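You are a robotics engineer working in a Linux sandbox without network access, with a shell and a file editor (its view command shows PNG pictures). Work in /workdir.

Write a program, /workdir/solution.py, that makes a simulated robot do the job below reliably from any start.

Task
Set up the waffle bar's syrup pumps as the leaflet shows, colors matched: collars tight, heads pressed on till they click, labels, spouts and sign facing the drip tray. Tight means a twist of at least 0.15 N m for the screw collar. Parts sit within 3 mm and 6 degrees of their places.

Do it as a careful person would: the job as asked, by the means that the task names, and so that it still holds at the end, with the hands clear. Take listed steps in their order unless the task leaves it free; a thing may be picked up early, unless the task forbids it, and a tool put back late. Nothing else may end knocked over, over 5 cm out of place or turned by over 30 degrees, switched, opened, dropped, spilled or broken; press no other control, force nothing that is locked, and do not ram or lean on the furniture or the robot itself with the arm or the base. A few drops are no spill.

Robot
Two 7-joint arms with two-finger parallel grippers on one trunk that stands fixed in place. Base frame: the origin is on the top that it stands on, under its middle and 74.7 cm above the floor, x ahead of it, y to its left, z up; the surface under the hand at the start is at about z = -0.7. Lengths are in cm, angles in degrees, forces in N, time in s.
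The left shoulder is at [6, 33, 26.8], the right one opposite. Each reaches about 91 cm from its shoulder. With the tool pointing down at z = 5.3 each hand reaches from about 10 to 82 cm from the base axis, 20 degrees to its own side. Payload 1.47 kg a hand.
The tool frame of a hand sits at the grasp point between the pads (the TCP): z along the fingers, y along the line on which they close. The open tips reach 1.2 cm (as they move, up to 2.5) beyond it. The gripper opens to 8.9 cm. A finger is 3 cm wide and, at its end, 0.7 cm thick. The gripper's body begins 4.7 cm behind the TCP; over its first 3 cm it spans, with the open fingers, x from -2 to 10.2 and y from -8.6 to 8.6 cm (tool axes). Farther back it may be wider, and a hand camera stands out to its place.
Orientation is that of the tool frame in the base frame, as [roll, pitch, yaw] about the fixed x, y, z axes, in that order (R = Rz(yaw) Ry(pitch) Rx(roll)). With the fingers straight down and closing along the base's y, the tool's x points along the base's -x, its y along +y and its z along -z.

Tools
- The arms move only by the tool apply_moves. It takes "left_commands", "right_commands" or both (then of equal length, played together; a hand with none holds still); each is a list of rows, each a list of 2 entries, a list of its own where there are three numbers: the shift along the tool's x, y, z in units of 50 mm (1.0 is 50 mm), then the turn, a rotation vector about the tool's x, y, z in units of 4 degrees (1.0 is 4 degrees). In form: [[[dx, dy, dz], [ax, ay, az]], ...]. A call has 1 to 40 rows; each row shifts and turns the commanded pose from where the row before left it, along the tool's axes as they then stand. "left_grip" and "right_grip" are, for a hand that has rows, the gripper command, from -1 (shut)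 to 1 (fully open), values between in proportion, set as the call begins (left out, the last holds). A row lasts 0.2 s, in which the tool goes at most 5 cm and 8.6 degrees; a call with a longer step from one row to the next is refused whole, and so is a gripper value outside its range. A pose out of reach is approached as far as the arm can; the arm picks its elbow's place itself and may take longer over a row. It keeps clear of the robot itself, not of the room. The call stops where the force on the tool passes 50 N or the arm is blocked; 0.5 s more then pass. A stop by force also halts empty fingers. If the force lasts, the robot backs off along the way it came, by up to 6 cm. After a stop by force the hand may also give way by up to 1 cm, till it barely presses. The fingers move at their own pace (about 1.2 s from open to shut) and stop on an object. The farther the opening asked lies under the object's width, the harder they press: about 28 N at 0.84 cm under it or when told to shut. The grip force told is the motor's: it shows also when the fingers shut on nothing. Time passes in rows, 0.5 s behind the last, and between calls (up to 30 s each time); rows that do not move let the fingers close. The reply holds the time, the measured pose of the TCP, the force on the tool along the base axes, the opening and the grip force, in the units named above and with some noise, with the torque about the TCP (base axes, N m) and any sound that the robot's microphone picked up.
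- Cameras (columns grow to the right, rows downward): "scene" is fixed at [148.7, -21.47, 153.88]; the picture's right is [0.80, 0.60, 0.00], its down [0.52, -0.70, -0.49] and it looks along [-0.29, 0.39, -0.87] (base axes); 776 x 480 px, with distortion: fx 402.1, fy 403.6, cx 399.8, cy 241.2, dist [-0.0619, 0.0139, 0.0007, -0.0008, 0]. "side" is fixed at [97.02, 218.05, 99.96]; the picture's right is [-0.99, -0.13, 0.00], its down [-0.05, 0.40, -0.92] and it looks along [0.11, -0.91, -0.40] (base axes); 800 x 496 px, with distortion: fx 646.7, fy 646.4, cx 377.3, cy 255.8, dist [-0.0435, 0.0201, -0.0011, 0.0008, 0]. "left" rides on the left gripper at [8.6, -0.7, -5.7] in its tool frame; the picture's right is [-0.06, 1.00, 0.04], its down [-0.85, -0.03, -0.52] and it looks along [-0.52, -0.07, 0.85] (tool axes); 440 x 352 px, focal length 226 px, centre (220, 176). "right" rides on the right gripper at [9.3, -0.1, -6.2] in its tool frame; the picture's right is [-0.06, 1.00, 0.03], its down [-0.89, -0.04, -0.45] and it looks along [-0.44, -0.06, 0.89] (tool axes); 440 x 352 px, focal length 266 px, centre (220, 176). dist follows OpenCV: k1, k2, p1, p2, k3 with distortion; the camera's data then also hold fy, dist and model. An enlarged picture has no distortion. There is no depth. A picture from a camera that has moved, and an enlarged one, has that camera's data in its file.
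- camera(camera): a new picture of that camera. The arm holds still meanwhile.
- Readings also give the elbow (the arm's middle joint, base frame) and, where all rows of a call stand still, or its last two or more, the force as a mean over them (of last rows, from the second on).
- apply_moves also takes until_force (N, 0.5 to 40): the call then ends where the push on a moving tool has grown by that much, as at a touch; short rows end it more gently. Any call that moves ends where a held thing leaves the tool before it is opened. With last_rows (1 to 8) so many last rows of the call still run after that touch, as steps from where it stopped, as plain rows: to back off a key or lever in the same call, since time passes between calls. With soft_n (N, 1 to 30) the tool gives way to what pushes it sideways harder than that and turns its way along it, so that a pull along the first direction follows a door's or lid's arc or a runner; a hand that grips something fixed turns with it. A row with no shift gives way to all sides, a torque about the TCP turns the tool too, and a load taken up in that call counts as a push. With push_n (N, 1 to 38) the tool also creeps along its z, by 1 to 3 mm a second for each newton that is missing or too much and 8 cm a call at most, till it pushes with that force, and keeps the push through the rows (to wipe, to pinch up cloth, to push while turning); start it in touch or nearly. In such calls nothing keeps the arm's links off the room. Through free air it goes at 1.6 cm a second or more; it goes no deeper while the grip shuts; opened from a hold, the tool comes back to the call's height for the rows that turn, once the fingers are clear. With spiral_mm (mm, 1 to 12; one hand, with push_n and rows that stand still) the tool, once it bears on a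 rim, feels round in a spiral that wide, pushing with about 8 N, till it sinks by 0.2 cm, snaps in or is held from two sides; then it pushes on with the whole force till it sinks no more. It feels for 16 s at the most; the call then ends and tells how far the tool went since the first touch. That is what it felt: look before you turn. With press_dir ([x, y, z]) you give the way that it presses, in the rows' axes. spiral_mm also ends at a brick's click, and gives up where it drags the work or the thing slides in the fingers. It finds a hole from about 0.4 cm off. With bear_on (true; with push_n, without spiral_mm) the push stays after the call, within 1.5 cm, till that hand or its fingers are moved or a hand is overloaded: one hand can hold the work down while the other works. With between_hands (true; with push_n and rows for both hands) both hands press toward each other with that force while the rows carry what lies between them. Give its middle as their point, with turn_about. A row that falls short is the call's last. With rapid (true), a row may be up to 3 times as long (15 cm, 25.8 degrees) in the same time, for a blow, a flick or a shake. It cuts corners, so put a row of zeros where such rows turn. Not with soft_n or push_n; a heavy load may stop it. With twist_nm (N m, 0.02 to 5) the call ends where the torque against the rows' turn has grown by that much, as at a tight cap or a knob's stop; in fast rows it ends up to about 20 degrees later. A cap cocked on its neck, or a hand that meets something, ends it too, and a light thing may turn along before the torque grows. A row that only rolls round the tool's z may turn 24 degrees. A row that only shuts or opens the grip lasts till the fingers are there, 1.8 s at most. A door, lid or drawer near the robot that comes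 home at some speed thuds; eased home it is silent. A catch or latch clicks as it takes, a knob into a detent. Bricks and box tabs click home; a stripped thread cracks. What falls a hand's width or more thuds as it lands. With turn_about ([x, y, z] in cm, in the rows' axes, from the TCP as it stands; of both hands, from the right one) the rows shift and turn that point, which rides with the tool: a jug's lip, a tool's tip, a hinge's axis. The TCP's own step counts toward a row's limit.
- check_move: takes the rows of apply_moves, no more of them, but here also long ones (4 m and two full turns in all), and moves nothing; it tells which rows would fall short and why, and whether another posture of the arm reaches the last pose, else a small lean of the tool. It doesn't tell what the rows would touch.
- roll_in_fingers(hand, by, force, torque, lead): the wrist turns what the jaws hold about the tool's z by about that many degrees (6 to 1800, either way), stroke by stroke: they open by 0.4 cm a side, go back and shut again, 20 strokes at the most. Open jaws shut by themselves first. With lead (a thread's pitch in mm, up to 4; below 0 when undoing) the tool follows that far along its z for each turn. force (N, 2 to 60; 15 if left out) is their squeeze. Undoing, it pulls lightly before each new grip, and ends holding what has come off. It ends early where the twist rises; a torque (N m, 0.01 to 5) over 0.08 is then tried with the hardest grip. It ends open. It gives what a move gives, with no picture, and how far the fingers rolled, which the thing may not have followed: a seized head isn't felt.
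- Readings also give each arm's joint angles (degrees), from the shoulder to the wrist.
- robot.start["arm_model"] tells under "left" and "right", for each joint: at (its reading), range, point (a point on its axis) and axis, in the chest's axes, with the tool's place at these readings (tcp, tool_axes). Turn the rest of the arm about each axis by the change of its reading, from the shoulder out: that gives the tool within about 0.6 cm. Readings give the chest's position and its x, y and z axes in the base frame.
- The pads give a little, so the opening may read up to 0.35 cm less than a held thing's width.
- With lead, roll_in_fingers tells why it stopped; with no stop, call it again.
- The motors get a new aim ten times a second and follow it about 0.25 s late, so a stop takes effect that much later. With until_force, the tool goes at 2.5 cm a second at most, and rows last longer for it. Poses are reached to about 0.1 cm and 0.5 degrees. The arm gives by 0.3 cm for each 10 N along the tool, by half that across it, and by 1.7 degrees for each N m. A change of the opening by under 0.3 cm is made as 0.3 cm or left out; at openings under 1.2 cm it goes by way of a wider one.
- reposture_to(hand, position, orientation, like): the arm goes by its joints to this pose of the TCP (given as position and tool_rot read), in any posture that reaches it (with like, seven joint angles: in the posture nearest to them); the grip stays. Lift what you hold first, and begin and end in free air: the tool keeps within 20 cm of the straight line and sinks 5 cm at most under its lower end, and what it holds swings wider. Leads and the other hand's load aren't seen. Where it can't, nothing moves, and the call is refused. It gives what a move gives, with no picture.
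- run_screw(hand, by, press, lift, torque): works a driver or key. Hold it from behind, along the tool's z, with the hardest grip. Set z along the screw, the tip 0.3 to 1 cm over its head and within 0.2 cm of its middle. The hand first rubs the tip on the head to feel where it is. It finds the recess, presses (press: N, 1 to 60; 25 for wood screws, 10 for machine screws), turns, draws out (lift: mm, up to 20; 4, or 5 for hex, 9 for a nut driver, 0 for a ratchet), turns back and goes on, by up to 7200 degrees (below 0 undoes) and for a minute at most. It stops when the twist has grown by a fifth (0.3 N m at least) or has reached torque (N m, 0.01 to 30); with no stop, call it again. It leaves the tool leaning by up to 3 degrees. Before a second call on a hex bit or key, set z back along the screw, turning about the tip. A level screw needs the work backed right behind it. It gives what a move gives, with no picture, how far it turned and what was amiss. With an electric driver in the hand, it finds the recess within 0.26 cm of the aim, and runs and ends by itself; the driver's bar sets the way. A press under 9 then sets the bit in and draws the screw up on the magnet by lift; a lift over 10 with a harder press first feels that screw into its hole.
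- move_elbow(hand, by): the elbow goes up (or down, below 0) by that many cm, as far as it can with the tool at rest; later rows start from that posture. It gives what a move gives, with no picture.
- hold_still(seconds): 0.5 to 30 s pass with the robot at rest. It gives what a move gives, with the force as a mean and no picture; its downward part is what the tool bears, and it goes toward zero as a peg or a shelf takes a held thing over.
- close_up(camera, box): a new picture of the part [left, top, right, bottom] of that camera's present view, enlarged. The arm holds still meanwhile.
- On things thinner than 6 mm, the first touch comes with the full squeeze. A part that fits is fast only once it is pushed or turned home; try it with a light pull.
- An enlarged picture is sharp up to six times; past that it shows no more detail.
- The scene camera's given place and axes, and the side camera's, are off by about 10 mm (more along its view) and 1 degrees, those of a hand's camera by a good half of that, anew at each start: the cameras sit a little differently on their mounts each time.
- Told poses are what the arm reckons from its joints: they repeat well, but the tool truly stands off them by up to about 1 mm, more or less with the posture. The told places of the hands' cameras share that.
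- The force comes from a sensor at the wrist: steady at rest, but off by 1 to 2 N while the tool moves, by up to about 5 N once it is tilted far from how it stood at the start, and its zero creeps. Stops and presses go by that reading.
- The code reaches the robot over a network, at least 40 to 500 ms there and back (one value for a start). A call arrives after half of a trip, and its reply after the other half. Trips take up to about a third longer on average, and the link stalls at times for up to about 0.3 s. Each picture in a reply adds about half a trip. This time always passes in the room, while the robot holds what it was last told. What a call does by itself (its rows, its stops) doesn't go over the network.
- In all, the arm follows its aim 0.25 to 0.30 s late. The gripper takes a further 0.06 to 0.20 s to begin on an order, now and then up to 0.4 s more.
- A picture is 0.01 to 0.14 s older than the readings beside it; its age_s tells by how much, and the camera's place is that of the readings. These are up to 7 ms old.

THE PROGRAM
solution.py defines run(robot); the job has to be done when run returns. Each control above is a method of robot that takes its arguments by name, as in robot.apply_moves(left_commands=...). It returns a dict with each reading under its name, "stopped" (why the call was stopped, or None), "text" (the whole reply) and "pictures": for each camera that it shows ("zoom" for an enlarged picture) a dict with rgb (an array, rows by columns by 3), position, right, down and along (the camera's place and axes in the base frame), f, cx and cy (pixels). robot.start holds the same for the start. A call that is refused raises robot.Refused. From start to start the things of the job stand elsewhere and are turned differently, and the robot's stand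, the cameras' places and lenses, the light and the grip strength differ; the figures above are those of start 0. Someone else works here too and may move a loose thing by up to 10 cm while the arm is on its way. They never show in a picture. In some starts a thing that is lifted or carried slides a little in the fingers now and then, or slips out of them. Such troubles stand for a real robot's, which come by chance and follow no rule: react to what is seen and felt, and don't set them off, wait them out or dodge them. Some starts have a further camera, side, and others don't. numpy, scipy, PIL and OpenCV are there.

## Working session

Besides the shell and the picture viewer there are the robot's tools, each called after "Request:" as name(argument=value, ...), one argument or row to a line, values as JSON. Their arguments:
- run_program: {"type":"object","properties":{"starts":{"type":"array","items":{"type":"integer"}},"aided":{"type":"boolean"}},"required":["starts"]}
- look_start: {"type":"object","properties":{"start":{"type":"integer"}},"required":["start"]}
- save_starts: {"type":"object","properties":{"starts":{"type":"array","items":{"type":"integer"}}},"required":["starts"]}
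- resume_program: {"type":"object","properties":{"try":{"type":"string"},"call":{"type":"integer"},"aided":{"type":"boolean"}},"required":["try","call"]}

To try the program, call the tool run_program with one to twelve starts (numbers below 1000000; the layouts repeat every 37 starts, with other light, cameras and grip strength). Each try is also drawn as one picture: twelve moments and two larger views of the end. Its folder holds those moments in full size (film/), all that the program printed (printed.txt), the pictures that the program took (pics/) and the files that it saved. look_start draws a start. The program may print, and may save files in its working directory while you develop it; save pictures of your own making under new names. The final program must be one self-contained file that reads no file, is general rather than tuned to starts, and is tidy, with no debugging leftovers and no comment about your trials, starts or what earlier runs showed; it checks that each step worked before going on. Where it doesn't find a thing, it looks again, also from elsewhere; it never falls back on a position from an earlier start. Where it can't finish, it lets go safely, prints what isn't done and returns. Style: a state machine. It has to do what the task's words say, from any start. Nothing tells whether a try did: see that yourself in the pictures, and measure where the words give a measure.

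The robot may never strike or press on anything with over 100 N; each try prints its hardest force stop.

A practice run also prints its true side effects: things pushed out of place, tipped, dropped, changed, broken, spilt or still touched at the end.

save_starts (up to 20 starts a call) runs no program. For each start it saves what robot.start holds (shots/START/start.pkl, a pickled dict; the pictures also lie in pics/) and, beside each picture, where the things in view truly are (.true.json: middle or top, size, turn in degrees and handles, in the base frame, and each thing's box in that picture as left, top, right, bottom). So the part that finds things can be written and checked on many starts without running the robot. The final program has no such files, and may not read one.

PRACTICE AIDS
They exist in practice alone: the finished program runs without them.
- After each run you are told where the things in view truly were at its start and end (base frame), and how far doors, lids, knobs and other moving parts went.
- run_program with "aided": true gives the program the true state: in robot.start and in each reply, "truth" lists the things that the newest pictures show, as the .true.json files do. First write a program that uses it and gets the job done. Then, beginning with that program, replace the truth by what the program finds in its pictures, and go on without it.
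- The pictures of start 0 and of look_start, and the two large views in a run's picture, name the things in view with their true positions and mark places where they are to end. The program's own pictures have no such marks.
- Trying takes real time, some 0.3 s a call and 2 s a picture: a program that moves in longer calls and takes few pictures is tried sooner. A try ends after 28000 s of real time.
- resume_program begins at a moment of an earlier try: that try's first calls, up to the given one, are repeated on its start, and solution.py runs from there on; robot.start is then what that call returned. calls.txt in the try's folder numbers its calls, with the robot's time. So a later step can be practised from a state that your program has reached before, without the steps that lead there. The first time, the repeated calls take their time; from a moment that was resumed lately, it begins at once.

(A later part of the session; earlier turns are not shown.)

```bash
cd /workdir && cat src/p6_move.py src/p7_plan.py
```

```text
# ------------------------------------------------------------------ moving

OPEN, CRUISE = 8.9, 11.5
PICTURE = np.array([440, 352])
STILL = [[0, 0, 0], [0, 0, 0]]
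RISES = (0, 4, 9, 15, 22)


class Obstacles:
    """The table, the board and the things to keep clear of."""

    def __init__(self, board, things):
        self.board, self.things = board, things
        self.cloud = np.vstack([carry(thing.pose, thing.shape.skin) for thing in things])
        self.tree = cKDTree(self.cloud[np.concatenate([np.full(len(thing.shape.skin), thing.shape is not PEDESTAL) for thing in things])])

    def room(self, shape, pose, most=2.0):
        """How far a shape stays from the things."""
        corners = carry(pose, shape.corners)
        near = self.cloud[((self.cloud > corners.min(0) - most) & (self.cloud < corners.max(0) + most)).all(1)]
        return shape.distance(carry(inverse(pose), near)).min(initial=most)

    def headroom(self, shape, pose):
        """How far a shape stays from the board and the table."""
        return over_floor(self.board, carry(pose, shape.corners)).min()

    def link_room(self, spines):
        """How far arms stay from everything; each is given by a chain of points along its links."""
        beads = np.stack([spines[:, k] * (1 - share) + spines[:, k + 1] * share for k in range(3) for share in np.linspace(0.16, 1, 7)])
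        apart = np.minimum(self.tree.query(beads, distance_upper_bound=15)[0], beads[..., 2] - self.board[2, 3])
        return np.minimum(apart[:3].min(0) - SHOULDER_RADIUS, apart[3:].min(0) - LINK_RADIUS)


def why_stopped(reply):
    return reply.get("stopped") or next((key for key in reply if "out of reach" in key), None)


class Arm:
    """One arm with its gripper and camera; both arms share the readings."""

    def __init__(self, robot, side, readings):
        self.robot, self.side, self.readings = robot, side, readings
        self.chain = Chain(readings["arm_model"][side], readings["chest position"], readings["chest axes"])
        self.shoulder, self.aim = self.chain.points[0], self.pose
        self.outward = np.sign(self.shoulder[1])
        picture = readings["pictures"][side]
        self.mount = inverse(self.pose) @ frame(picture["position"], picture["right"], picture["along"])
        self.focus, self.lens = picture["f"], Lens()
        self.held, self.hold, self.imprint, self.held_width, self.heard = None, None, None, 0.0, ""

    def reading(self, name):
        return np.array(self.readings[f"{self.side}_{name}"])

    @property
    def pose(self):
        T = shift(*self.reading("position"))
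        T[:3, :3] = Rotation.from_euler("xyz", self.reading("tool_rot"), degrees=True).as_matrix()
        return T

    @property
    def width(self):
        return float(self.reading("gripper_width"))

    def body(self):
        """The links and the gripper, as things."""
        spine = self.chain.forward(self.reading("joint angles")[None])[1][0, SPINE]
        links = Shape([("vague", rod(a, b, LINK_RADIUS)) for a, b in zip(spine, spine[1:])], [spine], grain=2.5)
        return [Thing("links", links, np.eye(4)), Thing("hand", hand(self.width), self.pose)]

    def call(self, control, aim=None, **arguments):
        """Calls the robot, keeping its readings, its commanded pose and its sounds; what is held has to stay held."""
        reply = getattr(self.robot, control)(**arguments)
        self.readings.update(reply)
        self.aim = self.pose if aim is None or why_stopped(reply) else aim
        self.heard += str(reply.get("heard") or "")
        if self.held:
            self.held.pose = self.pose @ self.hold
            if "left the tool" in str(why_stopped(reply)) or self.width < max(self.held_width - 1.1, self.held_width * 0.4):
                self.held = None
                raise Trouble("the part slipped out of the fingers")
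        return reply

    def rows(self, rows, aim=None, **options):
        return why_stopped(self.call("apply_moves", aim, **{f"{self.side}_commands": rows}, **options))

    def line(self, goal, step=2.0, **options):
        """Moves straight to a pose in rows of about this step; gives why it was stopped, if it was."""
        length, swing = gap(self.aim, goal)
        poses = [blend(self.aim, goal, share) for share in np.linspace(0, 1, int(max(length / step, swing / 6)) + 2)]
        for first in range(0, len(poses) - 1, 40):
            leg = poses[first:first + 41]
            rows = [[list((inverse(a) @ b)[:3, 3] / 5), list(turn_between(a, b) / 4)] for a, b in zip(leg, leg[1:])]
            stopped = self.rows(rows, leg[-1], **options)
            if stopped:
                return stopped
        return None

    def swing(self, goal, joints, stages):
        """Moves to a pose by the joints, in so many stages; gives why it was stopped, if it was."""
        postures = np.linspace(self.reading("joint angles"), joints, stages + 1)[1:]
        for pose, posture in zip([*self.chain.forward(postures)[0][:-1], goal], postures):
            stopped = why_stopped(self.call("reposture_to", pose, hand=self.side, position=list(pose[:3, 3]), like=list(posture),
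                                            orientation=list(Rotation.from_matrix(pose[:3, :3]).as_euler("xyz", degrees=True))))
            if stopped:
                return stopped
        return None

    def grip(self, width):
        self.rows([STILL], self.aim, **{f"{self.side}_grip": float(np.clip(2 * width / OPEN - 1, -1, 1))})

    def bear_down(self, most):
        """Pushes down harder and harder, giving way sideways, until something clicks or the push is this hard."""
        rest = self.reading("force")
        for _ in range(int(6 + most / 3)):
            force = self.reading("force") - rest
            if "snap" in self.heard or force[2] > most or self.line(shift(*0.025 * force[:2], -0.2) @ self.aim):
                break
        self.line(self.pose)

    def bodies(self, pose):
        return [(hand(self.width), pose)] + ([(self.held.shape, pose @ self.hold)] if self.held else [])

    def room(self, obstacles, pose):
        """How far the gripper and what it holds would stay from the things."""
        return min(obstacles.room(*body) for body in self.bodies(pose))

    def height(self, obstacles, pose):
        """How far the gripper and what it holds would stay over the board."""
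        return min(carry(at, shape.corners)[:, 2].min() for shape, at in self.bodies(pose)) - obstacles.board[2, 3]

    def can_swing(self, obstacles, start, end):
        """Whether the joints can go straight from one posture to another, high over all that may lie about."""
        poses, points, _ = self.chain.forward(np.linspace(start, end, int(np.abs((end - start) * [3, 3, 2, 3, 2, 2, 1]).max() / 10) + 2))
        return (obstacles.link_room(points[:, SPINE]).min() > 0
                and all(self.height(obstacles, pose) > CRUISE - 1.2 for pose in poses)
                and all(self.room(obstacles, pose) > 1.2 for pose in poses))

    def route(self, goal, obstacles, level):
        """The lowest way to a pose from some level up: the poses and postures to swing through between rising and sinking."""
        ends = [shift(z=max(CRUISE - self.height(obstacles, pose), 0) + rise) @ pose for pose in (self.aim, goal) for rise in RISES]
        bends = [shift(x, y * self.outward, 36) @ turn(spin * Z) @ DOWN for x, y in ((48, 30), (54, 5)) for spin in (180, 90, -90)]
        poses, count = ends + bends, len(RISES)
        joints, reached, _ = self.chain.solve(poses)
        joints[:count, 6] += 360 * np.round((self.reading("joint angles")[6] - joints[:count, 6]) / 360)
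        if not reached[0]:
            joints[0], reached[0] = self.reading("joint angles"), True
        usable = [k for k, pose in enumerate(poses) if reached[k] and self.room(obstacles, pose) > 1.2]
        pairs = sorted(((a, b) for a in usable for b in usable if a < count <= b < 2 * count and a + b - count >= level),
                       key=lambda pair: pair[0] ** 2 + (pair[1] - count) ** 2)
        free = functools.lru_cache(maxsize=None)(lambda a, b: self.can_swing(obstacles, joints[a], joints[b]))
        for way in pairs + [(a, bend, b) for a, b in pairs for bend in usable if bend >= 2 * count]:
            if all(map(free, way, way[1:])):
                return [(poses[k], joints[k]) for k in way]
        raise NoWay(f"the {self.side} arm has no free way")

    def travel(self, goal, obstacles):
        """Goes to a pose: straight up, over by the joints, and gently down."""
        for level, stages in ((0, 1), (0, 3), (2, 6), (4, 6), (6, 1)):
            (top, _), *swings = self.route(goal, obstacles, level)
            stopped = gap(top, self.aim)[0] > 0.3 and self.line(top)
            try:
                for pose, joints in swings:
                    stopped = stopped or self.swing(pose, joints, stages)
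            except self.robot.Refused:
                continue
            stopped = stopped or gap(goal, self.aim)[0] > 0.01 and self.line(goal, 0.5, until_force=10)
            if stopped:
                raise Trouble(f"the {self.side} arm did not get there: {stopped}")
            return
        raise NoWay(f"the {self.side} arm has no free way")

    def facing(self, eye):
        """The tool's pose that puts the camera at this pose."""
        return eye @ inverse(self.mount)

    def shoot(self, points=None):
        """A view from the hand's camera, enlarged on these points."""
        low, high = np.zeros(2), PICTURE
        if points is not None:
            seen = carry(inverse(self.pose @ self.mount @ self.lens.offset), points)
            pixels = np.clip(PICTURE / 2 + self.focus * seen[:, :2] / np.maximum(seen[:, 2:], 1), 0, PICTURE)
            half = PICTURE / 2 * max(np.max(np.ptp(pixels, axis=0) / PICTURE), 0.25)
            middle = np.clip((pixels.min(0) + pixels.max(0)) / 2, half, PICTURE - half)
            low, high = middle - half, middle + half
        picture = self.call("close_up", self.aim, camera=self.side, box=[round(float(v), 2) for v in (*low, *high)])["pictures"]["zoom"]
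        return View(picture, self.lens, self.mount, self.width)


# ------------------------------------------------------------------ planning

class Grasp:
    """A way to hold a part: the tool's pose in the part's frame, the width between the pads, and how poor a hold it is."""

    def __init__(self, pose, width, cost):
        self.pose, self.width, self.cost = pose, width, cost


def pinches(tips, width, tilt=0, cost=0.0, spins=(0, 180), about=np.eye(4)):
    """Grasps that close along y with the fingertips at a point, come from above tilted toward x, and are spun about z."""
    tool = shift(*tips) @ turn(tilt * Y) @ DOWN @ shift(z=-reach_of_tips(width))
    return [Grasp(turn(spin * Z) @ about @ tool @ turn(flip * Z), width, cost) for spin in spins for flip in (0, 180)]


def tilted_pinches(middle, width, depths, tilts, spins, about=np.eye(4)):
    """Pinches round a point at several tilts and depths; the deep ones along the part's axis are the best."""
    return [grasp for tilt in tilts for k, depth in enumerate(depths)
            for grasp in pinches(middle - depth * turn(tilt * Y)[:3, 2], width, tilt,
                                 min(abs(tilt), 180 - abs(tilt)) / 15 + 0.7 * k, spins, about)]


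def shaft_pinches(start, width, tilts, depths, cost):
    """Pinches on a shaft from some height up; those in which the camera would see it end on are poor."""
    return [Grasp(grasp.pose, width, cost + 0.8 * k + 1.5 * (grasp.pose[2, 0] > 0.5))
            for tilt in tilts for k, depth in enumerate(depths if tilt else [0])
            for grasp in pinches((-depth, 0, start + 1.35 * np.sin(np.radians(tilt))), width, tilt, spins=ALL_ROUND)]


ALL_ROUND = range(0, 360, 15)
ACROSS = turn(90 * Z)
GRASPS = {
    "tray": [g for x in (0, 1, -1, 2, -2, 3.5, -3.5) for g in pinches((x, 2.56, 0.95), 0.29, cost=abs(x))],
    "grate": [g for x in (0, 1, -1, 2, -2, 3, -3, 4.5, -4.5) for g in pinches((x, 0, 0.7), 5.4, cost=abs(x) / 2, spins=[0])],
    "crock": tilted_pinches(5.4 * Z, 5.4, (1.0, 0.3), (0, 15, 30, 45, 60), (0, 90, 180, 270)),
    "barrel": shaft_pinches(7.25, 1.4, (0, 20, 35, 45, 55, 65, 75), (0.6, 0.35, 0.1), 0.0)
              + shaft_pinches(8.95, 0.73, (0, 50, 70), (0.7, 0.35), 3.0),
    "collar": tilted_pinches(0.8 * Z, 3.73, (0.45, 0.2), (0, 20, 45, 70), ALL_ROUND)
              + [g for x in (0.5, 0.9) for g in pinches((x, 0, 0.35), 3.73, cost=2 * x, spins=ALL_ROUND)],
    "head": tilted_pinches(1.95 * Z, 2.78, (1.0, 0.5), (0, 20, -20, 45, -45, 70), [0], ACROSS)
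            + [g for side in (20, -20) for g in pinches(0.95 * Z, 2.78, cost=1.5, spins=[90 + side])]
            + [g for x in (0.7, -0.7) for g in pinches((x, 0, 0.95), 2.78, cost=2, spins=(70, 90, 110))],
    "sign": tilted_pinches(8.5 * Z, 0.8, (1.8, 0.8), (0, 20, 45), (0, 180))
            + tilted_pinches(7.5 * Z, 5.6, (-0.3, -0.8, -1.1), (45, 60), (0, 180), ACROSS),
}
PASSES = {
    "tray": [g for x in (5, -5, 7, -7) for g in pinches((x, 0, 0.4), 5.4, cost=abs(x), spins=[0]) + pinches((x, 0, 1.2), 5.4, 180, abs(x), [0])],
    "grate": [g for x in (3, -3, 6, -6) for g in pinches((x, 0, 0.4), 5.4, cost=abs(x), spins=[0]) + pinches((x, 0, 1.1), 5.4, 180, abs(x), [0])],
    "crock": tilted_pinches(1.8 * Z, 5.4, (1.0, 0.3), (90, 120, 150, 180), (0, 90, 180, 270)),
    "barrel": tilted_pinches(4.6 * Z, 1.6, (0.5, 0.2), (90, 110, 135), ALL_ROUND)
              + [g for z, width in ((3.8, 1.6), (3.0, 1.6), (9.2, 1.4), (10.7, 0.73), (0.9, 0.6))
                 for g in tilted_pinches(z * Z, width, (0.45, 0.12), [82], ALL_ROUND)],
    "collar": tilted_pinches(0.8 * Z, 3.73, (0.4, 0.1), (90, 110, 135, 160, 180), ALL_ROUND),
    "head": tilted_pinches(0.6 * Z, 1.85, (0.5, 0.1), (160, 180), ALL_ROUND)
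            + tilted_pinches(-0.2 * Z, 1.85, (0.6, 0.3), (90, 115, 140), ALL_ROUND),
}
MEETING = shift(48, 0, 40)


def strain(arm, poses, obstacles):
    """How awkward these tool poses are for an arm: endless where it can't take them."""
    joints, reached, spines = arm.chain.solve(poses)
    room = obstacles.link_room(spines)
    lean = angle(np.array(poses)[:, :3, 2], -Z)
    cost = ((lean / 45) ** 2 + 3 * ramp(joints[:, 0] - arm.chain.shy, 0, -10)
            + 2 * ramp(np.abs(joints[:, 6]), 140, 170) + 2 * ramp(joints[:, 3], 55, 36)
            + 2 * ramp(joints[:, 3], 160, 175) + 3 * ramp(room, 4, 0) + 2 * ramp(np.abs(joints[:, 4]), 70, 140))
    return np.where(reached & (room > 0) & (np.abs(joints[:, 6]) < 168) & (np.abs(joints[:, 5]) > 12), cost, np.inf)


def strain_up_to(rise, arm, poses, obstacles):
    """The worst strain of these poses, of those so far over them, and of those drawn back from there."""
    raised = [shift(z=rise) @ pose for pose in poses]
    return strain(arm, poses + raised + [shift(z=-3) @ pose @ shift(z=-6) for pose in raised], obstacles).reshape(3, -1).max(0)


def squeeze(obstacles, pose, width, way):
    """How tight a fit it is all along the way to open round something of this width, and how wide to open."""
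    best = (np.inf, width + 1)
    if obstacles.headroom(hand(width), pose) > 0.15:
        for play, cost in ((2.2, 0.0), (1.4, 0.4), (0.7, 1.5)):
            if cost < best[0] and obstacles.headroom(hand(width + play), pose) > 0.1:
                room = min([obstacles.room(hand(width), pose)] + [obstacles.room(hand(width + play), step @ pose) for step in way])
                best = min(best, (cost + 3 * ramp(room, 0.6, 0.0) if room > 0 else np.inf, width + play))
    return best


def back_along(pose):
    return [shift(*-distance * pose[:3, 2]) for distance in (0, 1.5, 3.5)]


def plan_place(arm, hold, width, place, obstacles):
    """The cost, the part's spin and the opening of the best way to set a held part at its place."""
    fitting, best = place.fitting, NOTHING
    tools = [place.seat @ shift(z=fitting.drop) @ turn(spin * Z) @ inverse(hold) for spin in fitting.spins]
    if angle(tools[0][:3, 2], -Z) < 88:
        costs = strain_up_to(fitting.entry + 6, arm, tools, obstacles)
        for i in np.argsort(costs):
            if costs[i] < best[0]:
                tight, opening = squeeze(obstacles, tools[i], width, back_along(tools[i]))
                best = cheaper(best, (costs[i] + tight, fitting.spins[i], opening))
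    return best


def plan_meeting(giver, taker, hold, width, place, obstacles):
    """The cost, the part's pose and the taker's grasp of a way to hand a part over so that it can be set at its place."""
    givers = Obstacles(np.eye(4), [Thing("hand", hand(width + play, whole), inverse(hold)) for play, whole in ((0, False), (1.2, True))])
    takes = (take for take in sorted(GRASPS[place.name], key=lambda grasp: grasp.cost)
             if angle(take.pose[:3, 2], hold[2, :3]) > 80
             and all(givers.room(hand(take.width + play), take.pose) > 0.2 for play in (0, 1.4)))
    turns = [turn(yaw * Z) @ frame((0, 0, 0), X, taker.outward * Y) @ turn((spin + 7) * Z) for yaw in (-25, 0, 25) for spin in range(0, 360, 30)]
    for take in itertools.islice(takes, 4):
        rest = take.cost + plan_place(taker, inverse(take.pose), take.width, place, obstacles)[0]
        if rest < np.inf:
            poses = [MEETING @ each @ inverse(frame(take.pose[:3, 3], hold[1, :3] + 0.1 * hold[0, :3], hold[2, :3] - take.pose[:3, 2])) for each in turns]
            costs = (strain(giver, [pose @ inverse(hold) for pose in poses], obstacles)
                     + strain(taker, [pose @ take.pose for pose in poses], obstacles))
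            if costs.min() < np.inf:
                return rest + costs.min() / 10, poses[costs.argmin()], take
    return NOTHING


def plan_pick(arm, part, grasps, obstacles, failed, then):
    """The cost, the grasp and the opening of the best way to pick up a part, unlike the tool poses that failed.

    then(arm, grasp) tells what the rest costs.
    """
    grasps = [grasp for grasp in grasps if angle((part.pose @ grasp.pose)[:3, 2], -Z) < 66
              and obstacles.headroom(hand(grasp.width), part.pose @ grasp.pose) > 0.15]
    tools, picks, best = [part.pose @ grasp.pose for grasp in grasps], [], NOTHING
    if not grasps:
        return best
    costs = strain_up_to(CRUISE, arm, tools, obstacles)
    costs += [grasp.cost + abs(angle(tool[:3, 1], Z) - 90) / 15 for grasp, tool in zip(grasps, tools)]
    costs += [3 * sum(gap(tool, miss)[0] < 1 and abs(tool[:3, 1] @ miss[:3, 1]) > 0.9 for miss in failed) for tool in tools]
    for i in np.argsort(costs)[:np.isfinite(costs).sum()]:
        if len(picks) < 24:
            tight, opening = squeeze(obstacles, tools[i], grasps[i].width, back_along(tools[i]) + [shift(z=2), shift(z=5)])
            picks += [(costs[i] + tight, grasps[i], opening)] * bool(tight < np.inf)
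    for cost, grasp, opening in sorted(picks, key=lambda pick: pick[0]):
        if cost < best[0]:
            best = cheaper(best, (cost + then(arm, grasp), grasp, opening))
    return best


def eye_at(target, bearing, height, distance):
    """A camera that looks at a target along a bearing, from so many degrees above it."""
    return shift(*target) @ turn(bearing * Z) @ turn((height - 90) * Y) @ frame(distance * Z, Y, -Z)


def plan_looks(arm, points, distance, obstacles, screens, earlier, front):
    """Tool poses from which the camera sees these points past the screens, and from another side than in the earlier views."""
    target = (points.min(0) + points.max(0)) / 2
    eyes = [eye_at(target, bearing, height, distance + more)
            for bearing in range(0, 360, 20) for height in (42, 54, 66, 80) for more in (0, 3, 9)]
    tools = [arm.facing(eye) for eye in eyes]
    places = np.array(eyes)[:, :3, 3] - target
    costs = 0.5 * strain(arm, tools, obstacles) + np.linalg.norm(places, axis=1) / 7 + 1.5 * ramp(angle(places, Z), 45, 10)
    costs += [gap(arm.aim, tool)[1] / 150 for tool in tools]
    costs += sum(5 * ramp(angle(places, view.pose[:3, 3] - target), 65, 0) for view in earlier)
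    if front is not None:
        costs += angle(places, front) / 12
    best = [(np.inf, None)] * 4
    for i in np.argsort(costs):
        if costs[i] < best[-1][0] and arm.height(obstacles, tools[i]) > CRUISE and arm.room(obstacles, tools[i]) > 1.9:
            hidden = 1 - in_sight(points, eyes[i][:3, 3], screens, 0.0).mean()
            best = sorted(best + [(costs[i] + 6 * hidden, tools[i])], key=lambda way: way[0])[:-1]
    return [tool for _, tool in best if tool is not None]
```

```bash
cd /workdir && sed -n 1,330p src/p8_job.py
```

```text
# ------------------------------------------------------------------ the workplace

class Fitting:
    """How a part goes home.

    Its seat is so high over the board. It may touch from the entry above that, is in once it is no higher than snug,
    may be let drop by a little, and may be turned by any of the spins.
    """

    def __init__(self, height, entry, snug, drop=0.0, spins=(0,)):
        self.height, self.entry, self.snug, self.drop, self.spins = height, entry, snug, drop, spins


FITTINGS = {"tray": Fitting(0.7, 0.7, 0.42, drop=0.3, spins=(0, 180)),
            "grate": Fitting(1.9, 0.6, 0.52, drop=0.45, spins=(0, 180)),
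            "crock": Fitting(1.2, 2.6, 0.7),
            "barrel": Fitting(3.6, 6.6, 0.7, spins=ALL_ROUND),
            "collar": Fitting(9.3, 4.5, 1.0, spins=ALL_ROUND),
            "head": Fitting(12.35, 1.45, 1.15),
            "sign": Fitting(1.8, 2.0, 1.2)}
STOCK = [("sign", None, 1), ("grate", None, 1), ("tray", None, 1),
         *((name, colour, 1) for name in ("head", "crock") for colour in COLOURS), ("collar", None, 3), ("barrel", None, 3)]
TABLE = np.array([(18, -66), (82, 70)])
PATCHES = [((x, y), (x + 32, y + 34)) for x in (18, 50) for y in (-66, -32, 2, 36)]
SURVEY = [(38, 46, 42, -8, 80), (48, 22, 32, -90, 60), (70, 6, 30, 180, 55), (60, 14, 42, 180, 85),
          (58, 42, 42, 180, 80), (46, 42, 42, 180, 80), (40, -2, 32, 0, 72), (38, 22, 42, 8, 80)]
TRIES, TWIST = 7, 0.25


class Place:
    """Where in the caddy one part has to end, and the place that it sits on."""

    def __init__(self, name, caddy, spot, colour=None, base=None):
        self.name, self.caddy, self.base, self.fitting = name, caddy, base, FITTINGS[name]
        self.title, self.colour = f"{colour} pump's {name}" if colour else name, None if KINDS[name].paint else colour
        self.spot = shift(*spot, self.fitting.height)
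        self.part, self.secured, self.done, self.tries, self.failed = None, False, False, 0, []

    @property
    def seat(self):
        seat = self.caddy.pose @ self.spot
        if self.base and self.base.done:
            seat[:2, 3] = carry(self.base.part.pose, self.base.part.shape.corners[:, 2].max() * Z)[:2]
        return seat

    def misfit(self):
        """How far the part is off this place: sideways, up or down, and turned."""
        shape, pose, seat = self.part.shape, self.part.pose, self.seat
        turned = angle(pose[:3, 2], Z)
        if self.fitting.spins is not ALL_ROUND:
            turned = min(gap(seat @ turn(spin * Z), pose)[1] for spin in self.fitting.spins)
        return (np.linalg.norm((carry(pose, shape.middle * Z) - carry(seat, shape.middle * Z))[:2]),
                np.abs(carry(pose, shape.corners) - carry(seat, shape.corners))[:, 2].max(), turned)

    def holds(self):
        """Whether the part sits here as it should."""
        return bool(np.all(np.array(self.misfit()) < (0.45, 0.35, 4.0 if self.name == "head" else 5.5)))

    def bears(self):
        """Whether a collar or a head is on its pump, if not yet home."""
        aside = np.linalg.norm((self.part.pose - self.seat)[:2, 3])
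        return (self.name in ("collar", "head") and aside < 0.7 and angle(self.part.pose[:3, 2], Z) < 12
                and abs((self.part.pose - self.seat)[2, 3]) < self.fitting.snug)


def surroundings(thing, margin):
    """Points that enclose a thing with a margin."""
    corners = carry(thing.pose, thing.shape.corners)
    return np.vstack([corners + margin * way for way in (X, -X, Y, -Y)])


def area_round(spot, reach):
    return np.clip([spot[:2] - reach, spot[:2] + reach], *TABLE) + [[-1], [1]]


def sprinkle(thing):
    """A few points all over a thing."""
    return carry(thing.pose, thing.shape.skin[::len(thing.shape.skin) // 50])


class Workplace:
    """The arms and what is known to stand on the table, with the means to get about and to look."""

    def __init__(self, robot):
        readings = dict(robot.start)
        self.robot, self.arms = robot, [Arm(robot, side, readings) for side in ("right", "left")]
        self.arm, self.board, self.caddy = self.arms[0], shift(42, 0, 0) @ turn(90 * Z), None
        self.things, self.ghosts, self.places, self.views = [], [], [], []

    def other(self, arm):
        return self.arms[arm is self.arms[0]]

    def named(self, name):
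        return [thing for thing in self.things if thing.name == name]

    def besides(self, *left_out, arms=True):
        """The known things but for these, the arms' pedestals, and the other arm."""
        return ([thing for thing in self.things if thing not in left_out] + (self.other(self.arm).body() if arms else [])
                + [Thing("pedestal", PEDESTAL, shift(*arm.shoulder)) for arm in self.arms])

    def obstacles(self, *left_out, arms=True):
        return Obstacles(self.board, self.besides(self.arm.held, *left_out, arms=arms))

    def travel(self, *poses):
        """Goes to the first of these poses that there is a way to."""
        for pose in poses:
            with contextlib.suppress(NoWay):
                return self.arm.travel(pose, self.obstacles())
        raise NoWay(f"the {self.arm.side} arm has no free way")

    def park(self):
        rests = [shift(36, 58 * self.arm.outward, z) @ turn(spin * Z) @ DOWN for z in (30, 40) for spin in (-90, 90)]
        if min(gap(self.arm.aim, rest)[0] for rest in rests) > 3:
            self.travel(*sorted(rests, key=lambda rest: sum(gap(self.arm.aim, rest))))

    def use(self, arm):
        """Goes on with this arm, with the other one out of its way."""
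        self.arm = self.other(arm)
        self.park()
        self.arm = arm

    def nearer(self, point):
        return self.arms[int(point[1] > -4 * self.arm.outward)]

    def look(self, points, framed, distance, earlier=(), front=None, subject=None):
        """A view of some points from a new side, enlarged to what is framed."""
        if not self.arm.held and self.arm.width < OPEN - 0.5:
            self.arm.line(shift(z=max(CRUISE - self.arm.height(self.obstacles(), self.arm.aim), 0)) @ self.arm.aim)
            self.arm.grip(OPEN)
        self.travel(*plan_looks(self.arm, points, distance, self.obstacles(), self.besides(subject, self.arm.held), earlier, front))
        return self.arm.shoot(framed)

    def look_at(self, thing, earlier, front=None):
        return self.look(sprinkle(thing), surroundings(thing, 4), 19 + 0.6 * thing.shape.radius, earlier, front, thing)

    def look_round(self, spot, count=3):
        """Some wide views of the table round a spot."""
        views = []
        while len(views) < count:
            views.append(self.look(box((-8, 0, 8), (-8, 0, 8), [self.board[2, 3] + 2]) + [*spot, 0], None, 27, views))
        return views

    def tour(self, offset):
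        """Views of the whole table, from both hands."""
        views = []
        for arm in self.arms:
            self.use(arm)
            for x, y, z, bearing, height in SURVEY:
                with contextlib.suppress(NoWay):
                    self.travel(arm.facing(eye_at((x, (y + offset) * arm.outward, z), (bearing + 2 * offset) * arm.outward, height, 0)))
                    if arm.width < OPEN - 0.5:
                        arm.grip(OPEN)
                    views.append(arm.shoot())
        return views

    def calibrate(self, views):
        """Finds the caddy, and sets the cameras' places right by it and their colours by the board."""
        lenses, best = [arm.lens for arm in self.arms], NOTHING
        for lens in lenses:
            lens.reset()
        for _, pose in distinct(search("caddy", None, views, [], self.board, [TABLE]))[:4]:
            for lens in lenses:
                lens.reset()
            for reach in (3, 1.5, 1, 0.5):
                pose, share = fit(CADDY, pose, views, reach=reach, slack=(3, 3, 2, 0.01, 0.01, 5), lenses=lenses)
            best = cheaper(best, (1 - share, pose, [lens.offset for lens in lenses]))
        if best[0] > 0.58:
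            raise Trouble("the caddy was not found")
        self.board, self.caddy = best[1], Thing("caddy", CADDY, best[1])
        self.things = [self.caddy, Thing("holders", HOLDERS, self.board)]
        wood = carry(self.board, box(range(-37, 43, 2), range(-27, 5, 2), [0]))
        for lens, offset in zip(lenses, best[2]):
            lens.offset = offset
            colours = np.vstack([view.colours(wood[view.shows(wood, self.things)]) for view in views if view.lens is lens])
            lens.cast = np.float32(np.median(colours, 0) - np.log([225, 200, 150]))

    def lacking(self):
        """The sorts of parts of which some are not known, and how many."""
        known = [(thing.name, thing.colour) for thing in self.things]
        return [(name, colour, count - known.count((name, colour))) for name, colour, count in STOCK
                if known.count((name, colour)) < count]

    def note(self, name, colour, count, views, areas, guesses=(), least=POSSIBLE):
        """Adds the likeliest things of a sort in these views to the known ones."""
        found = [(score * 0.6 ** sum(np.linalg.norm(ghost.middle - thing.middle) < 2.5 for ghost in self.ghosts if ghost.name == name), thing)
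                 for score, pose in search(name, colour, views, self.things, self.board, areas, guesses)
                 for thing in [Thing(name, KINDS[name].shape, pose, colour, score < SURE)]]
        for score, thing in sorted(found, key=lambda each: -each[0]):
            within = not areas or np.all((TABLE[0] < thing.middle[:2]) & (thing.middle[:2] < TABLE[1]))
            if count and score > least and within and outside(self.named(name), sprinkle(thing), 0.3).mean() > 0.75:
                self.things.append(thing)
                count -= 1

    def note_lacking(self, views):
        """Adds the parts that are lacking, as far as these views show them in their holders or on the table."""
        racks = {"barrel": [self.board @ shift(*tube) @ shift(z=0.3) for tube in TUBES], "sign": [self.board @ shift(*STAND)]}
        for least, areas in ((SURE, [TABLE]), (SURE, [TABLE]), (POSSIBLE, PATCHES)):
            for name, colour, count in self.lacking():
                self.note(name, colour, count, views, areas, racks.get(name, ()), least)

    def refine(self, part, views):
        """Fits a part to these views; one that nearly stands upright does so, and a round one keeps its spin."""
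        others, corners = self.besides(part), part.shape.corners
        slips = np.arange(-5, 6) / 2 if part.name == "tray" else [0]
        fits = [fit(part.shape, part.pose @ shift(slip), views, others, 0.4) for slip in slips]
        pose = fits[np.argmax([share - 0.005 * abs(slip) for slip, (_, share) in zip(slips, fits)])][0]
        if part.name == "grate":
            pose, _ = fit(GRATE, onto_slits(pose, views, others), views, others, 0.2)
        upright = frame((0, 0, 0), pose[:3, 0], Z)
        upright = placed(upright, carry(pose, part.shape.middle) - carry(upright, part.shape.middle))
        if part.shape.stray(pose, upright) < 0.14 + part.shape.radius / 120:
            pose, _ = fit(part.shape, upright, views, others, 0.3, (1, 1, 1, 0.01, 0.01, 15))
            lift = over_floor(self.board, carry(pose, corners)).min()
            pose = shift(z=-lift * (abs(lift) < 0.3)) @ pose
        part.pose = frame(pose[:3, 3], part.pose[:3, 0], pose[:3, 2]) if FITTINGS[part.name].spins is ALL_ROUND else pose

    def examine(self, part, least):
        """Looks closely at a part from several sides, twice if it lies off the middle; one that isn't there is forgotten."""
        self.use(self.nearer(part.middle))
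        for _ in range(2):
            self.views, spot = [], part.middle
            while len(self.views) < 3:
                self.views.append(self.look_at(part, self.views))
            score, pose = search(part.name, part.colour, self.views, self.besides(part), self.board,
                                 [area_round(spot, part.shape.radius)], [part.pose], tumbles=4)[0]
            if score < least:
                self.things.remove(part)
                self.ghosts.append(part)
                return False
            part.pose, part.doubtful = pose, False
            if np.linalg.norm(part.middle - spot) < 2.5:
                break
        self.refine(part, self.views)
        return True

    def follow_caddy(self, views, areas=()):
        """Keeps track of the caddy, which may slide, and of what sits in it."""
        caddy, others = self.caddy, self.besides(self.caddy)
        if sum(len(view.outline(CADDY, caddy.pose, others)) for view in views) < 60:
            return
        poses = [pose for _, pose in distinct(search("caddy", None, views, others, self.board, areas, [caddy.pose]))[:4]] if areas else [caddy.pose]
        pose, share = max((fit(CADDY, shift(z=self.board[2, 3] - pose[2, 3]) @ pose, views, others, 0.8, (1, 1, 0.001, 0.01, 0.01, 3))
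                           for pose in poses), key=lambda each: each[1])
        if share < 0.25:
            raise Trouble("the caddy is not where it was")
        if np.any(np.array(gap(pose, caddy.pose)) > (0.18, 0.8)):
            move = pose @ inverse(caddy.pose)
            for thing in [caddy] + [place.part for place in self.places if place.done]:
                thing.pose = move @ thing.pose

    def review_hold(self):
        """Looks whether the part has slid in the fingers, and allows for that."""
        arm, part = self.arm, self.arm.held
        slide = arm.imprint.slide(arm.shoot(surroundings(part, 1.5)), reach_of_tips(arm.width))
        if slide is not None:
            arm.hold = slide @ arm.hold
            part.pose = arm.pose @ arm.hold
        return slide is not None


# ------------------------------------------------------------------ the job

class Job(Workplace):
    """The state machine: each state is a method that gives the next one."""

    def __init__(self, robot):
        super().__init__(robot)
        self.place, self.grasp, self.opening, self.aside, self.lie, self.goal = None, None, OPEN, False, None, None
        self.setbacks = self.tours = self.inspections = 0

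    def run(self):
        state = self.survey
        while state:
            try:
                state = state()
            except (Trouble, self.robot.Refused, ValueError, LookupError) as trouble:
                print(f"{self.place.title if self.place else 'survey'}: {trouble}")
                self.setbacks += 1
                if self.place:
                    self.place.tries += 1
                state = None if state == self.finish else self.finish if self.setbacks > 45 else self.recover
        missing = [place.title for place in self.places if not place.done] if self.places else ["everything"]
        print(f"Not done: {', '.join(missing)}." if missing else "The syrup pumps are set up.")

    def next_tour(self):
        self.tours += 1
        return self.tour((9, 0, 5, -6)[self.tours % 4])

    def survey(self):
        """Finds the caddy, the leaflet behind it and the parts."""
        views = self.next_tour()
        self.calibrate(views)
        behind = [self.board @ shift(x, y, -0.8) @ turn(spin * Z) for x in range(-10, 11, 4) for y in (17, 20, 23, 26) for spin in (-6, 0, 6)]
        self.note("leaflet", None, 1, views, (), behind)
        for arm, leaflet in itertools.product(self.arms, self.named("leaflet")):
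            arm.chain.mind(leaflet)
        self.note("sign", None, 1, views, (), [self.board @ shift(*STAND)])
        self.note_lacking(views)
        return self.read_labels

    def read_labels(self):
        """Reads which colour belongs in which pocket, and lists the places in the leaflet's order."""
        caddy, views, lead = self.caddy, [], 0.0
        patches = [box(x + np.linspace(-3.1, 3.1, 20), [-4.02], np.linspace(2.8, 3.6, 4)) for x in POCKETS]
        points = carry(caddy.pose, np.vstack(patches))
        while lead < 0.2:
            if len(views) > 3:
                raise Trouble("the caddy's labels can't be read")
            views.append(self.look(points, None, 24, views, -caddy.pose[:3, 1]))
            shares = [{colour: wears(colour, caddy.pose, patch, views, self.besides(caddy)) or 0 for colour in COLOURS} for patch in patches]
            *_, (second, _), (first, order) = sorted((sum(share[colour] for share, colour in zip(shares, order)), order)
                                                     for order in itertools.permutations(COLOURS))
            lead = first - second
        self.places, row = [Place("tray", caddy, RECESS), Place("grate", caddy, np.add(RECESS, (0, -0.05)))], [None] * 3
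        for name in ("crock", "barrel", "collar", "head"):
            row = [Place(name, caddy, (x, 0), colour, base) for x, colour, base in zip(POCKETS, order, row)]
            self.places += row
        self.places.append(Place("sign", caddy, SLOT))
        return self.take_stock

    def take_stock(self):
        """Looks closely at the doubtful parts, and for the lacking ones, since they may be in the way."""
        for part in sorted(self.things, key=lambda thing: -thing.middle[1]):
            if part.doubtful and part.name in FITTINGS:
                part.doubtful = False
                self.examine(part, LIKELY)
        return self.seek if self.lacking() and self.tours < 3 else self.choose
```

```bash
cd /workdir && sed -n 330,650p src/p8_job.py
```

```text
    def seek(self):
        """Looks over the whole table again for the lacking parts, and in among the holders."""
        views = self.next_tour()
        self.note_lacking(views + self.look_round(carry(self.board, np.mean(TUBES, 0))[:2], 5))
        return self.take_stock

    def choose(self):
        """Takes the next place of the leaflet's present step, and a part for it."""
        waiting = [place for place in self.places if not place.done]
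        if not waiting:
            return self.inspect if self.inspections < 2 else self.finish
        self.place = place = min((each for each in waiting if each.name == waiting[0].name), key=lambda each: each.tries // 3)
        if place.tries > TRIES + 1:
            return self.finish
        taken = [each.part for each in self.places]
        loose = [thing for thing in self.things if (thing.name, thing.colour) == (place.name, place.colour) and thing not in taken]
        place.part = place.part or max(loose, key=lambda thing: thing.middle[2], default=None)
        place.tries += not place.part
        return self.locate if place.part else self.seek

    def locate(self):
        """Sees exactly how the part lies."""
        place, part = self.place, self.place.part
        if not self.examine(part, LIKELY * 0.9 ** place.tries):
            return self.trace
        while part.name in MARKS:
            part.pose, sure = marked_way(part, self.views, self.besides(part))
            if sure:
                break
            if len(self.views) > 5:
                raise Trouble("the part's front can't be seen")
            self.views.append(self.look_at(part, self.views, -part.pose[:3, 1]))
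        if place.bears() and not (place.secured and place.holds()):
            return self.tighten if part.name == "collar" else self.aim_spout
        place.done = place.holds()
        return self.choose if place.done else self.plan

    def trace(self):
        """Looks for a part round where it last was."""
        place, spot = self.place, np.clip(self.place.part.middle[:2], *TABLE)
        place.part, place.secured = None, False
        self.note(place.name, place.colour, 1, self.look_round(spot), [area_round(spot, 16)])
        raise Trouble("the part is not where it was")

    def plan(self):
        """Chooses the arm and the grasp: to set the part in, else to lay it elsewhere if that helps, else to hand it over."""
        place, part = self.place, self.place.part
        if place.fitting.spins is ALL_ROUND:
            part.pose = frame(part.pose[:3, 3], Z + 0.01 * X, part.pose[:3, 2])
        obstacles, bare = self.obstacles(part, arms=False), self.obstacles(*self.things, arms=False)
        lowest = carry(part.pose, part.shape.corners)[:, 2].min()
        handy = Thing(part.name, part.shape, shift(*(self.caddy.middle - part.middle)[:2], self.board[2, 3] - lowest) @ part.pose)

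        def setting(arm, grasp):
            return plan_place(arm, inverse(grasp.pose), grasp.width, place, obstacles)[0]

        def passing(arm, grasp):
            return plan_meeting(arm, self.other(arm), inverse(grasp.pose), grasp.width, place, obstacles)[0]

        def shifting(arm, grasp):
            return np.linalg.norm(grasp.pose[:3, 3] - part.shape.middle) / 3

        def purposes():
            yield setting
            ill_placed = plan_pick(self.arm, handy, GRASPS[part.name], bare, [], setting)[0] < np.inf
            yield from (shifting, passing) if ill_placed else (passing, shifting)

        for purpose in purposes():
            grasps = GRASPS[part.name] + PASSES.get(part.name, []) * (purpose is not setting)
            for arm in (self.arm, self.other(self.arm)):
                cost, self.grasp, self.opening = plan_pick(arm, part, grasps, obstacles, place.failed, purpose)
                if cost < np.inf:
                    self.use(arm)
                    self.aside = purpose is shifting
                    return self.pick
        self.opening = OPEN
        raise Trouble("there is no way to grasp the part")

    def pick(self):
        """Makes sure that the part is still there, grasps it and lifts it."""
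        arm, part, grasp = self.arm, self.place.part, self.grasp
        hover = grasp.pose @ shift(z=min(carry(inverse(grasp.pose), part.shape.corners)[:, 2].min(), 0) - 4)
        arm.grip(max(self.opening, 5))
        self.place.failed.append(part.pose @ grasp.pose)
        self.travel(part.pose @ hover)
        view, others = arm.shoot(surroundings(part, 2)), self.besides(part)
        pose, share = fit(part.shape, part.pose, [view], others, 0.6, (0.5, 0.5, 0.03, 0.5, 0.5, 3))
        _, before = fit(part.shape, part.pose, self.views, others, 0.2)
        least = (0.3 if part.name == "collar" else 0.6) * 0.85 ** self.place.tries * before
        if view.shows(sprinkle(part), others).mean() > 0.3 and (share < least or gap(pose, part.pose)[0] > 0.5):
            raise Trouble("the part is not where it was")
        if view.lens is self.views[0].lens:
            self.refine(part, self.views + [view])
        else:
            part.pose = pose
        self.lie, self.place.secured = part.pose, False
        self.seize(hover)
        self.place.failed.pop()
        if arm.line(shift(z=3.5) @ arm.aim, 0.5, until_force=20):
            arm.line(shift(z=-gap(arm.pose, self.lie @ grasp.pose)[0]) @ arm.aim, 0.5, until_force=20)
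            self.let_go()
            raise Trouble("the part is caught")
        return self.put_down if self.aside else self.carry_over

    def seize(self, hover):
        """Moves in on the part from a pose beside it and shuts the fingers on it."""
        arm, part, grasp = self.arm, self.place.part, self.grasp
        goal = part.pose @ grasp.pose
        arm.grip(self.opening)
        arm.line(part.pose @ hover)
        if arm.line(goal, 0.3, until_force=5):
            if gap(arm.pose, goal)[0] > 0.3:
                raise Trouble("the fingers met something")
            arm.line(arm.aim @ shift(z=-0.15))
        arm.grip(0)
        if abs(arm.width - grasp.width) > min(0.3, 0.6 * grasp.width):
            raise Trouble("the fingers did not get the part")
        arm.held, arm.held_width = part, arm.width
        arm.hold = shift(*(inverse(arm.pose) @ goal)[:3, 3] * (1, 0, 1)) @ inverse(grasp.pose)
        arm.imprint = Imprint(part.shape, arm.hold, arm.shoot(surroundings(part, 1.5)))

    def carry_over(self):
        """Brings the part over its place and lines it up by the hand's camera."""
        arm, place, self.arm.heard = self.arm, self.place, ""
        for _ in range(4):
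            cost, spin, opening = plan_place(arm, arm.hold, arm.held_width, place, self.obstacles())
            if cost == np.inf:
                return self.hand_over
            over = turn(spin * Z) @ shift(z=place.fitting.entry + 1.5)
            self.travel(place.seat @ over @ inverse(arm.hold))
            self.follow_caddy([arm.shoot()])
            if not self.review_hold():
                break
        self.goal, self.opening = place.seat @ turn(spin * Z), opening
        arm.line(shift(z=place.fitting.entry + 0.7) @ self.goal @ inverse(arm.hold), 0.3, until_force=5)
        return self.insert

    def hand_over(self):
        """Passes the part to the other hand, which takes it so that it can be set in."""
        giver, taker, part = self.arm, self.other(self.arm), self.place.part
        cost, pose, self.grasp = plan_meeting(giver, taker, giver.hold, giver.held_width, self.place, self.obstacles(arms=False))
        if cost == np.inf:
            return self.put_down
        self.travel(pose @ inverse(giver.hold))
        self.review_hold()
        self.arm, self.opening, hover = taker, self.grasp.width + 1.4, self.grasp.pose @ shift(z=-7)
        taker.grip(OPEN)
        self.travel(part.pose @ hover)
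        view = taker.shoot(surroundings(part, 2))
        part.pose, share = fit(part.shape, part.pose, [view], self.besides(part), 0.6, (0.2, 0.2, 0.05, 0.3, 0.3, 2), taker.pose)
        giver.rows([STILL], giver.aim)
        self.seize(hover)
        giver.held, self.lie = None, self.place.seat
        giver.grip(giver.width + 1.2)
        giver.line(giver.aim @ shift(z=-8), 1.0)
        self.use(taker)
        return self.carry_over

    def put_down(self):
        """Lays the held part on a free spot of the board, to be grasped anew."""
        arm, obstacles, shape = self.arm, self.obstacles(), self.arm.held.shape
        tool, self.opening = self.lie @ inverse(arm.hold), arm.held_width + 1.2
        middle = carry(self.lie, shape.middle)
        self.place.tries += 1
        spots = carry(self.board, box(range(-32, 40, 3), range(-22, 3, 3), [middle[2] - self.board[2, 3] + 1 - arm.height(obstacles, tool)]))
        tools = [shift(*spot - middle) @ tool for spot in spots]
        costs = (strain_up_to(CRUISE, arm, tools, obstacles) + np.linalg.norm(spots - middle, axis=1) / 20
                 + 4 * ramp(obstacles.tree.query(spots)[0], 11, 4) + [9 * ramp(arm.room(obstacles, each), 2, 1) for each in tools])
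        self.travel(*(shift(z=CRUISE - 1) @ tools[i] for i in np.argsort(costs)[:5]))
        self.set_free()
        return self.choose

    def set_free(self):
        """Lowers the held part until it bears, and lets go."""
        self.arm.line(shift(z=-0.6 - self.arm.height(self.obstacles(), self.arm.aim)) @ self.arm.aim, 0.2, until_force=4)
        self.let_go()

    def let_go(self):
        """Opens the fingers and draws them back."""
        arm = self.arm
        arm.held = None
        arm.grip(max(self.opening, arm.width + 0.6))
        arm.line(arm.aim @ shift(z=-5), 1.0)

    def above_seat(self):
        return self.arm.held.pose[2, 3] - self.goal[2, 3]

    def insert(self):
        """Lowers the part into its place, feeling for the opening where it lands on the rim."""
        arm, place, snug = self.arm, self.place, self.place.fitting.snug
        arm.line(shift(z=-0.5) @ self.goal @ inverse(arm.hold), 0.12, until_force=4)
        if self.above_seat() > snug:
            felt = arm.rows([STILL] * 4, push_n=10, spiral_mm=4, press_dir=list(-arm.pose[2, :3]))
            if self.above_seat() > snug + 0.4 * ("sank" in str(felt)) and "snap" not in arm.heard:
                raise Trouble("the part does not go in")
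        pose = place.part.pose
        if place.name == "head":
            arm.bear_down(16)
            place.secured = "snap" in arm.heard
        self.let_go()
        place.part.pose = placed(self.goal, (*pose[:2, 3], self.goal[2, 3]))
        return self.check if place.secured else {"collar": self.tighten, "head": self.press}.get(place.name, self.check)

    def over_pump(self, tips, width):
        """The easiest pose with the tool straight down on the part's axis and its fingertips so high over the seat."""
        spot = shift(*self.place.part.pose[:2, 3], self.place.seat[2, 3] + tips + reach_of_tips(width))
        tools = [spot @ turn(spin * Z) @ DOWN for spin in ALL_ROUND]
        return tools[np.argmin(strain(self.arm, tools, self.obstacles()) + [gap(tool, self.arm.aim)[1] / 90 for tool in tools])]

    def tighten(self):
        """Screws the collar down until the twist rises; one that came tight too soon is undone first."""
        arm, place = self.arm, self.place
        tool, self.opening = self.over_pump(0.95, 3.73), 5.5
        arm.grip(self.opening)
        self.travel(shift(z=5) @ tool)
        if arm.line(tool, 0.4, until_force=5):
            raise Trouble("the fingers met something")
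        for by in [-360] * place.secured + [540] * 3:
            reply = arm.call("roll_in_fingers", hand=arm.side, by=by, force=15, torque=TWIST if by > 0 else 3 * TWIST, lead=3 * np.sign(by))
            place.secured = by > 0 and "rose to the torque" in str(why_stopped(reply))
            if place.secured:
                break
        self.let_go()
        if not place.secured:
            raise Trouble("the collar does not come tight")
        return self.check

    def aim_spout(self):
        """Turns a head on its stem until its spout faces the tray."""
        arm, place, part = self.arm, self.place, self.place.part
        if place.misfit()[2] > 3:
            part.pose, self.opening = frame(part.pose[:3, 3], part.pose[:3, 0], Z), 5.0
            grasps = GRASPS["head"][:2]
            self.grasp = grasps[np.argmin(strain(arm, [part.pose @ grasp.pose for grasp in grasps], self.obstacles()))]
            hover = shift(z=5) @ self.grasp.pose
            self.travel(part.pose @ hover)
            self.seize(hover)
            arm.held, part.pose = None, placed(place.seat, part.pose[:3, 3])
            arm.line(part.pose @ inverse(arm.hold), twist_nm=0.3)
            self.let_go()
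        return self.press

    def press(self):
        """Presses on the head with the shut fingertips until it clicks."""
        arm, place, self.arm.heard = self.arm, self.place, ""
        tool = self.over_pump(2.1, 0)
        arm.grip(0)
        self.travel(shift(z=3) @ tool)
        if not arm.line(tool, 0.15, until_force=4):
            raise Trouble("the head is not on its stem")
        arm.bear_down(20 if place.secured else 41)
        arm.line(shift(z=5) @ tool, 1.0)
        place.secured = place.secured or "snap" in arm.heard or place.tries > 2
        if not place.secured:
            raise Trouble("the head does not click")
        return self.check

    def check(self):
        """Looks whether the part sits at its place."""
        place, part, views, wide = self.place, self.place.part, [], []
        while len(views) < 2:
            views.append(self.look_at(part, views, None if views else -self.caddy.pose[:3, 1]))
            wide.append(self.arm.shoot())
        self.follow_caddy(wide)
        others = self.besides(part)
        score, part.pose = search(part.name, part.colour, views, others, self.board, (), [part.pose, placed(part.pose, place.seat[:3, 3])])[0]
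        self.refine(part, views)
        marked, sure = marked_way(part, views, others) if part.name in MARKS else (part.pose, True)
        if score < POSSIBLE or not place.holds() or sure and gap(marked, part.pose)[1] > 45:
            raise Trouble("the part does not sit right")
        place.done = True
        return self.choose

    def inspect(self):
        """Looks once more whether all parts still sit at their places."""
        self.inspections += 1
        points, views = np.vstack([sprinkle(place.part)[::10] for place in self.places]), []
        for side in (-1, 0, 1):
            views.append(self.look(points, points, 28, views, self.caddy.pose[:3, :3] @ (side, -1, 1)))
        self.follow_caddy(views)
        for place in self.places:
            pose, share = fit(place.part.shape, place.part.pose, views, self.besides(place.part), 0.6, (0.2, 0.2, 0.2, 1, 1, 5))
            hidden = place.name in ("tray", "barrel")
            place.done = hidden or share > 0.15 and place.part.shape.stray(pose, place.part.pose) < 0.5
        return self.finish if all(place.done for place in self.places) else self.choose

    def recover(self):
        """Gets clear after a setback."""
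        if not self.places:
            return self.survey if self.setbacks < 4 else self.finish
        arm = self.arm
        if not arm.held and arm.room(self.obstacles(), arm.pose) < 1.2:
            self.let_go()
        if self.other(arm).held:
            self.use(self.other(arm))
            return self.put_down
        if not arm.held:
            return self.choose
        spot = self.caddy.middle[:2]
        if self.place.tries % 2 and self.place.tries < TRIES:
            self.follow_caddy(self.look_round(spot), [area_round(spot, 26)])
            return self.carry_over
        return self.put_down

    def finish(self):
        """Lets go of what is held and takes both hands out of the way."""
        for self.arm in (self.arm, self.other(self.arm)):
            if self.arm.held:
                self.set_free()
            self.park()


def run(robot):
    Job(robot).run()
```

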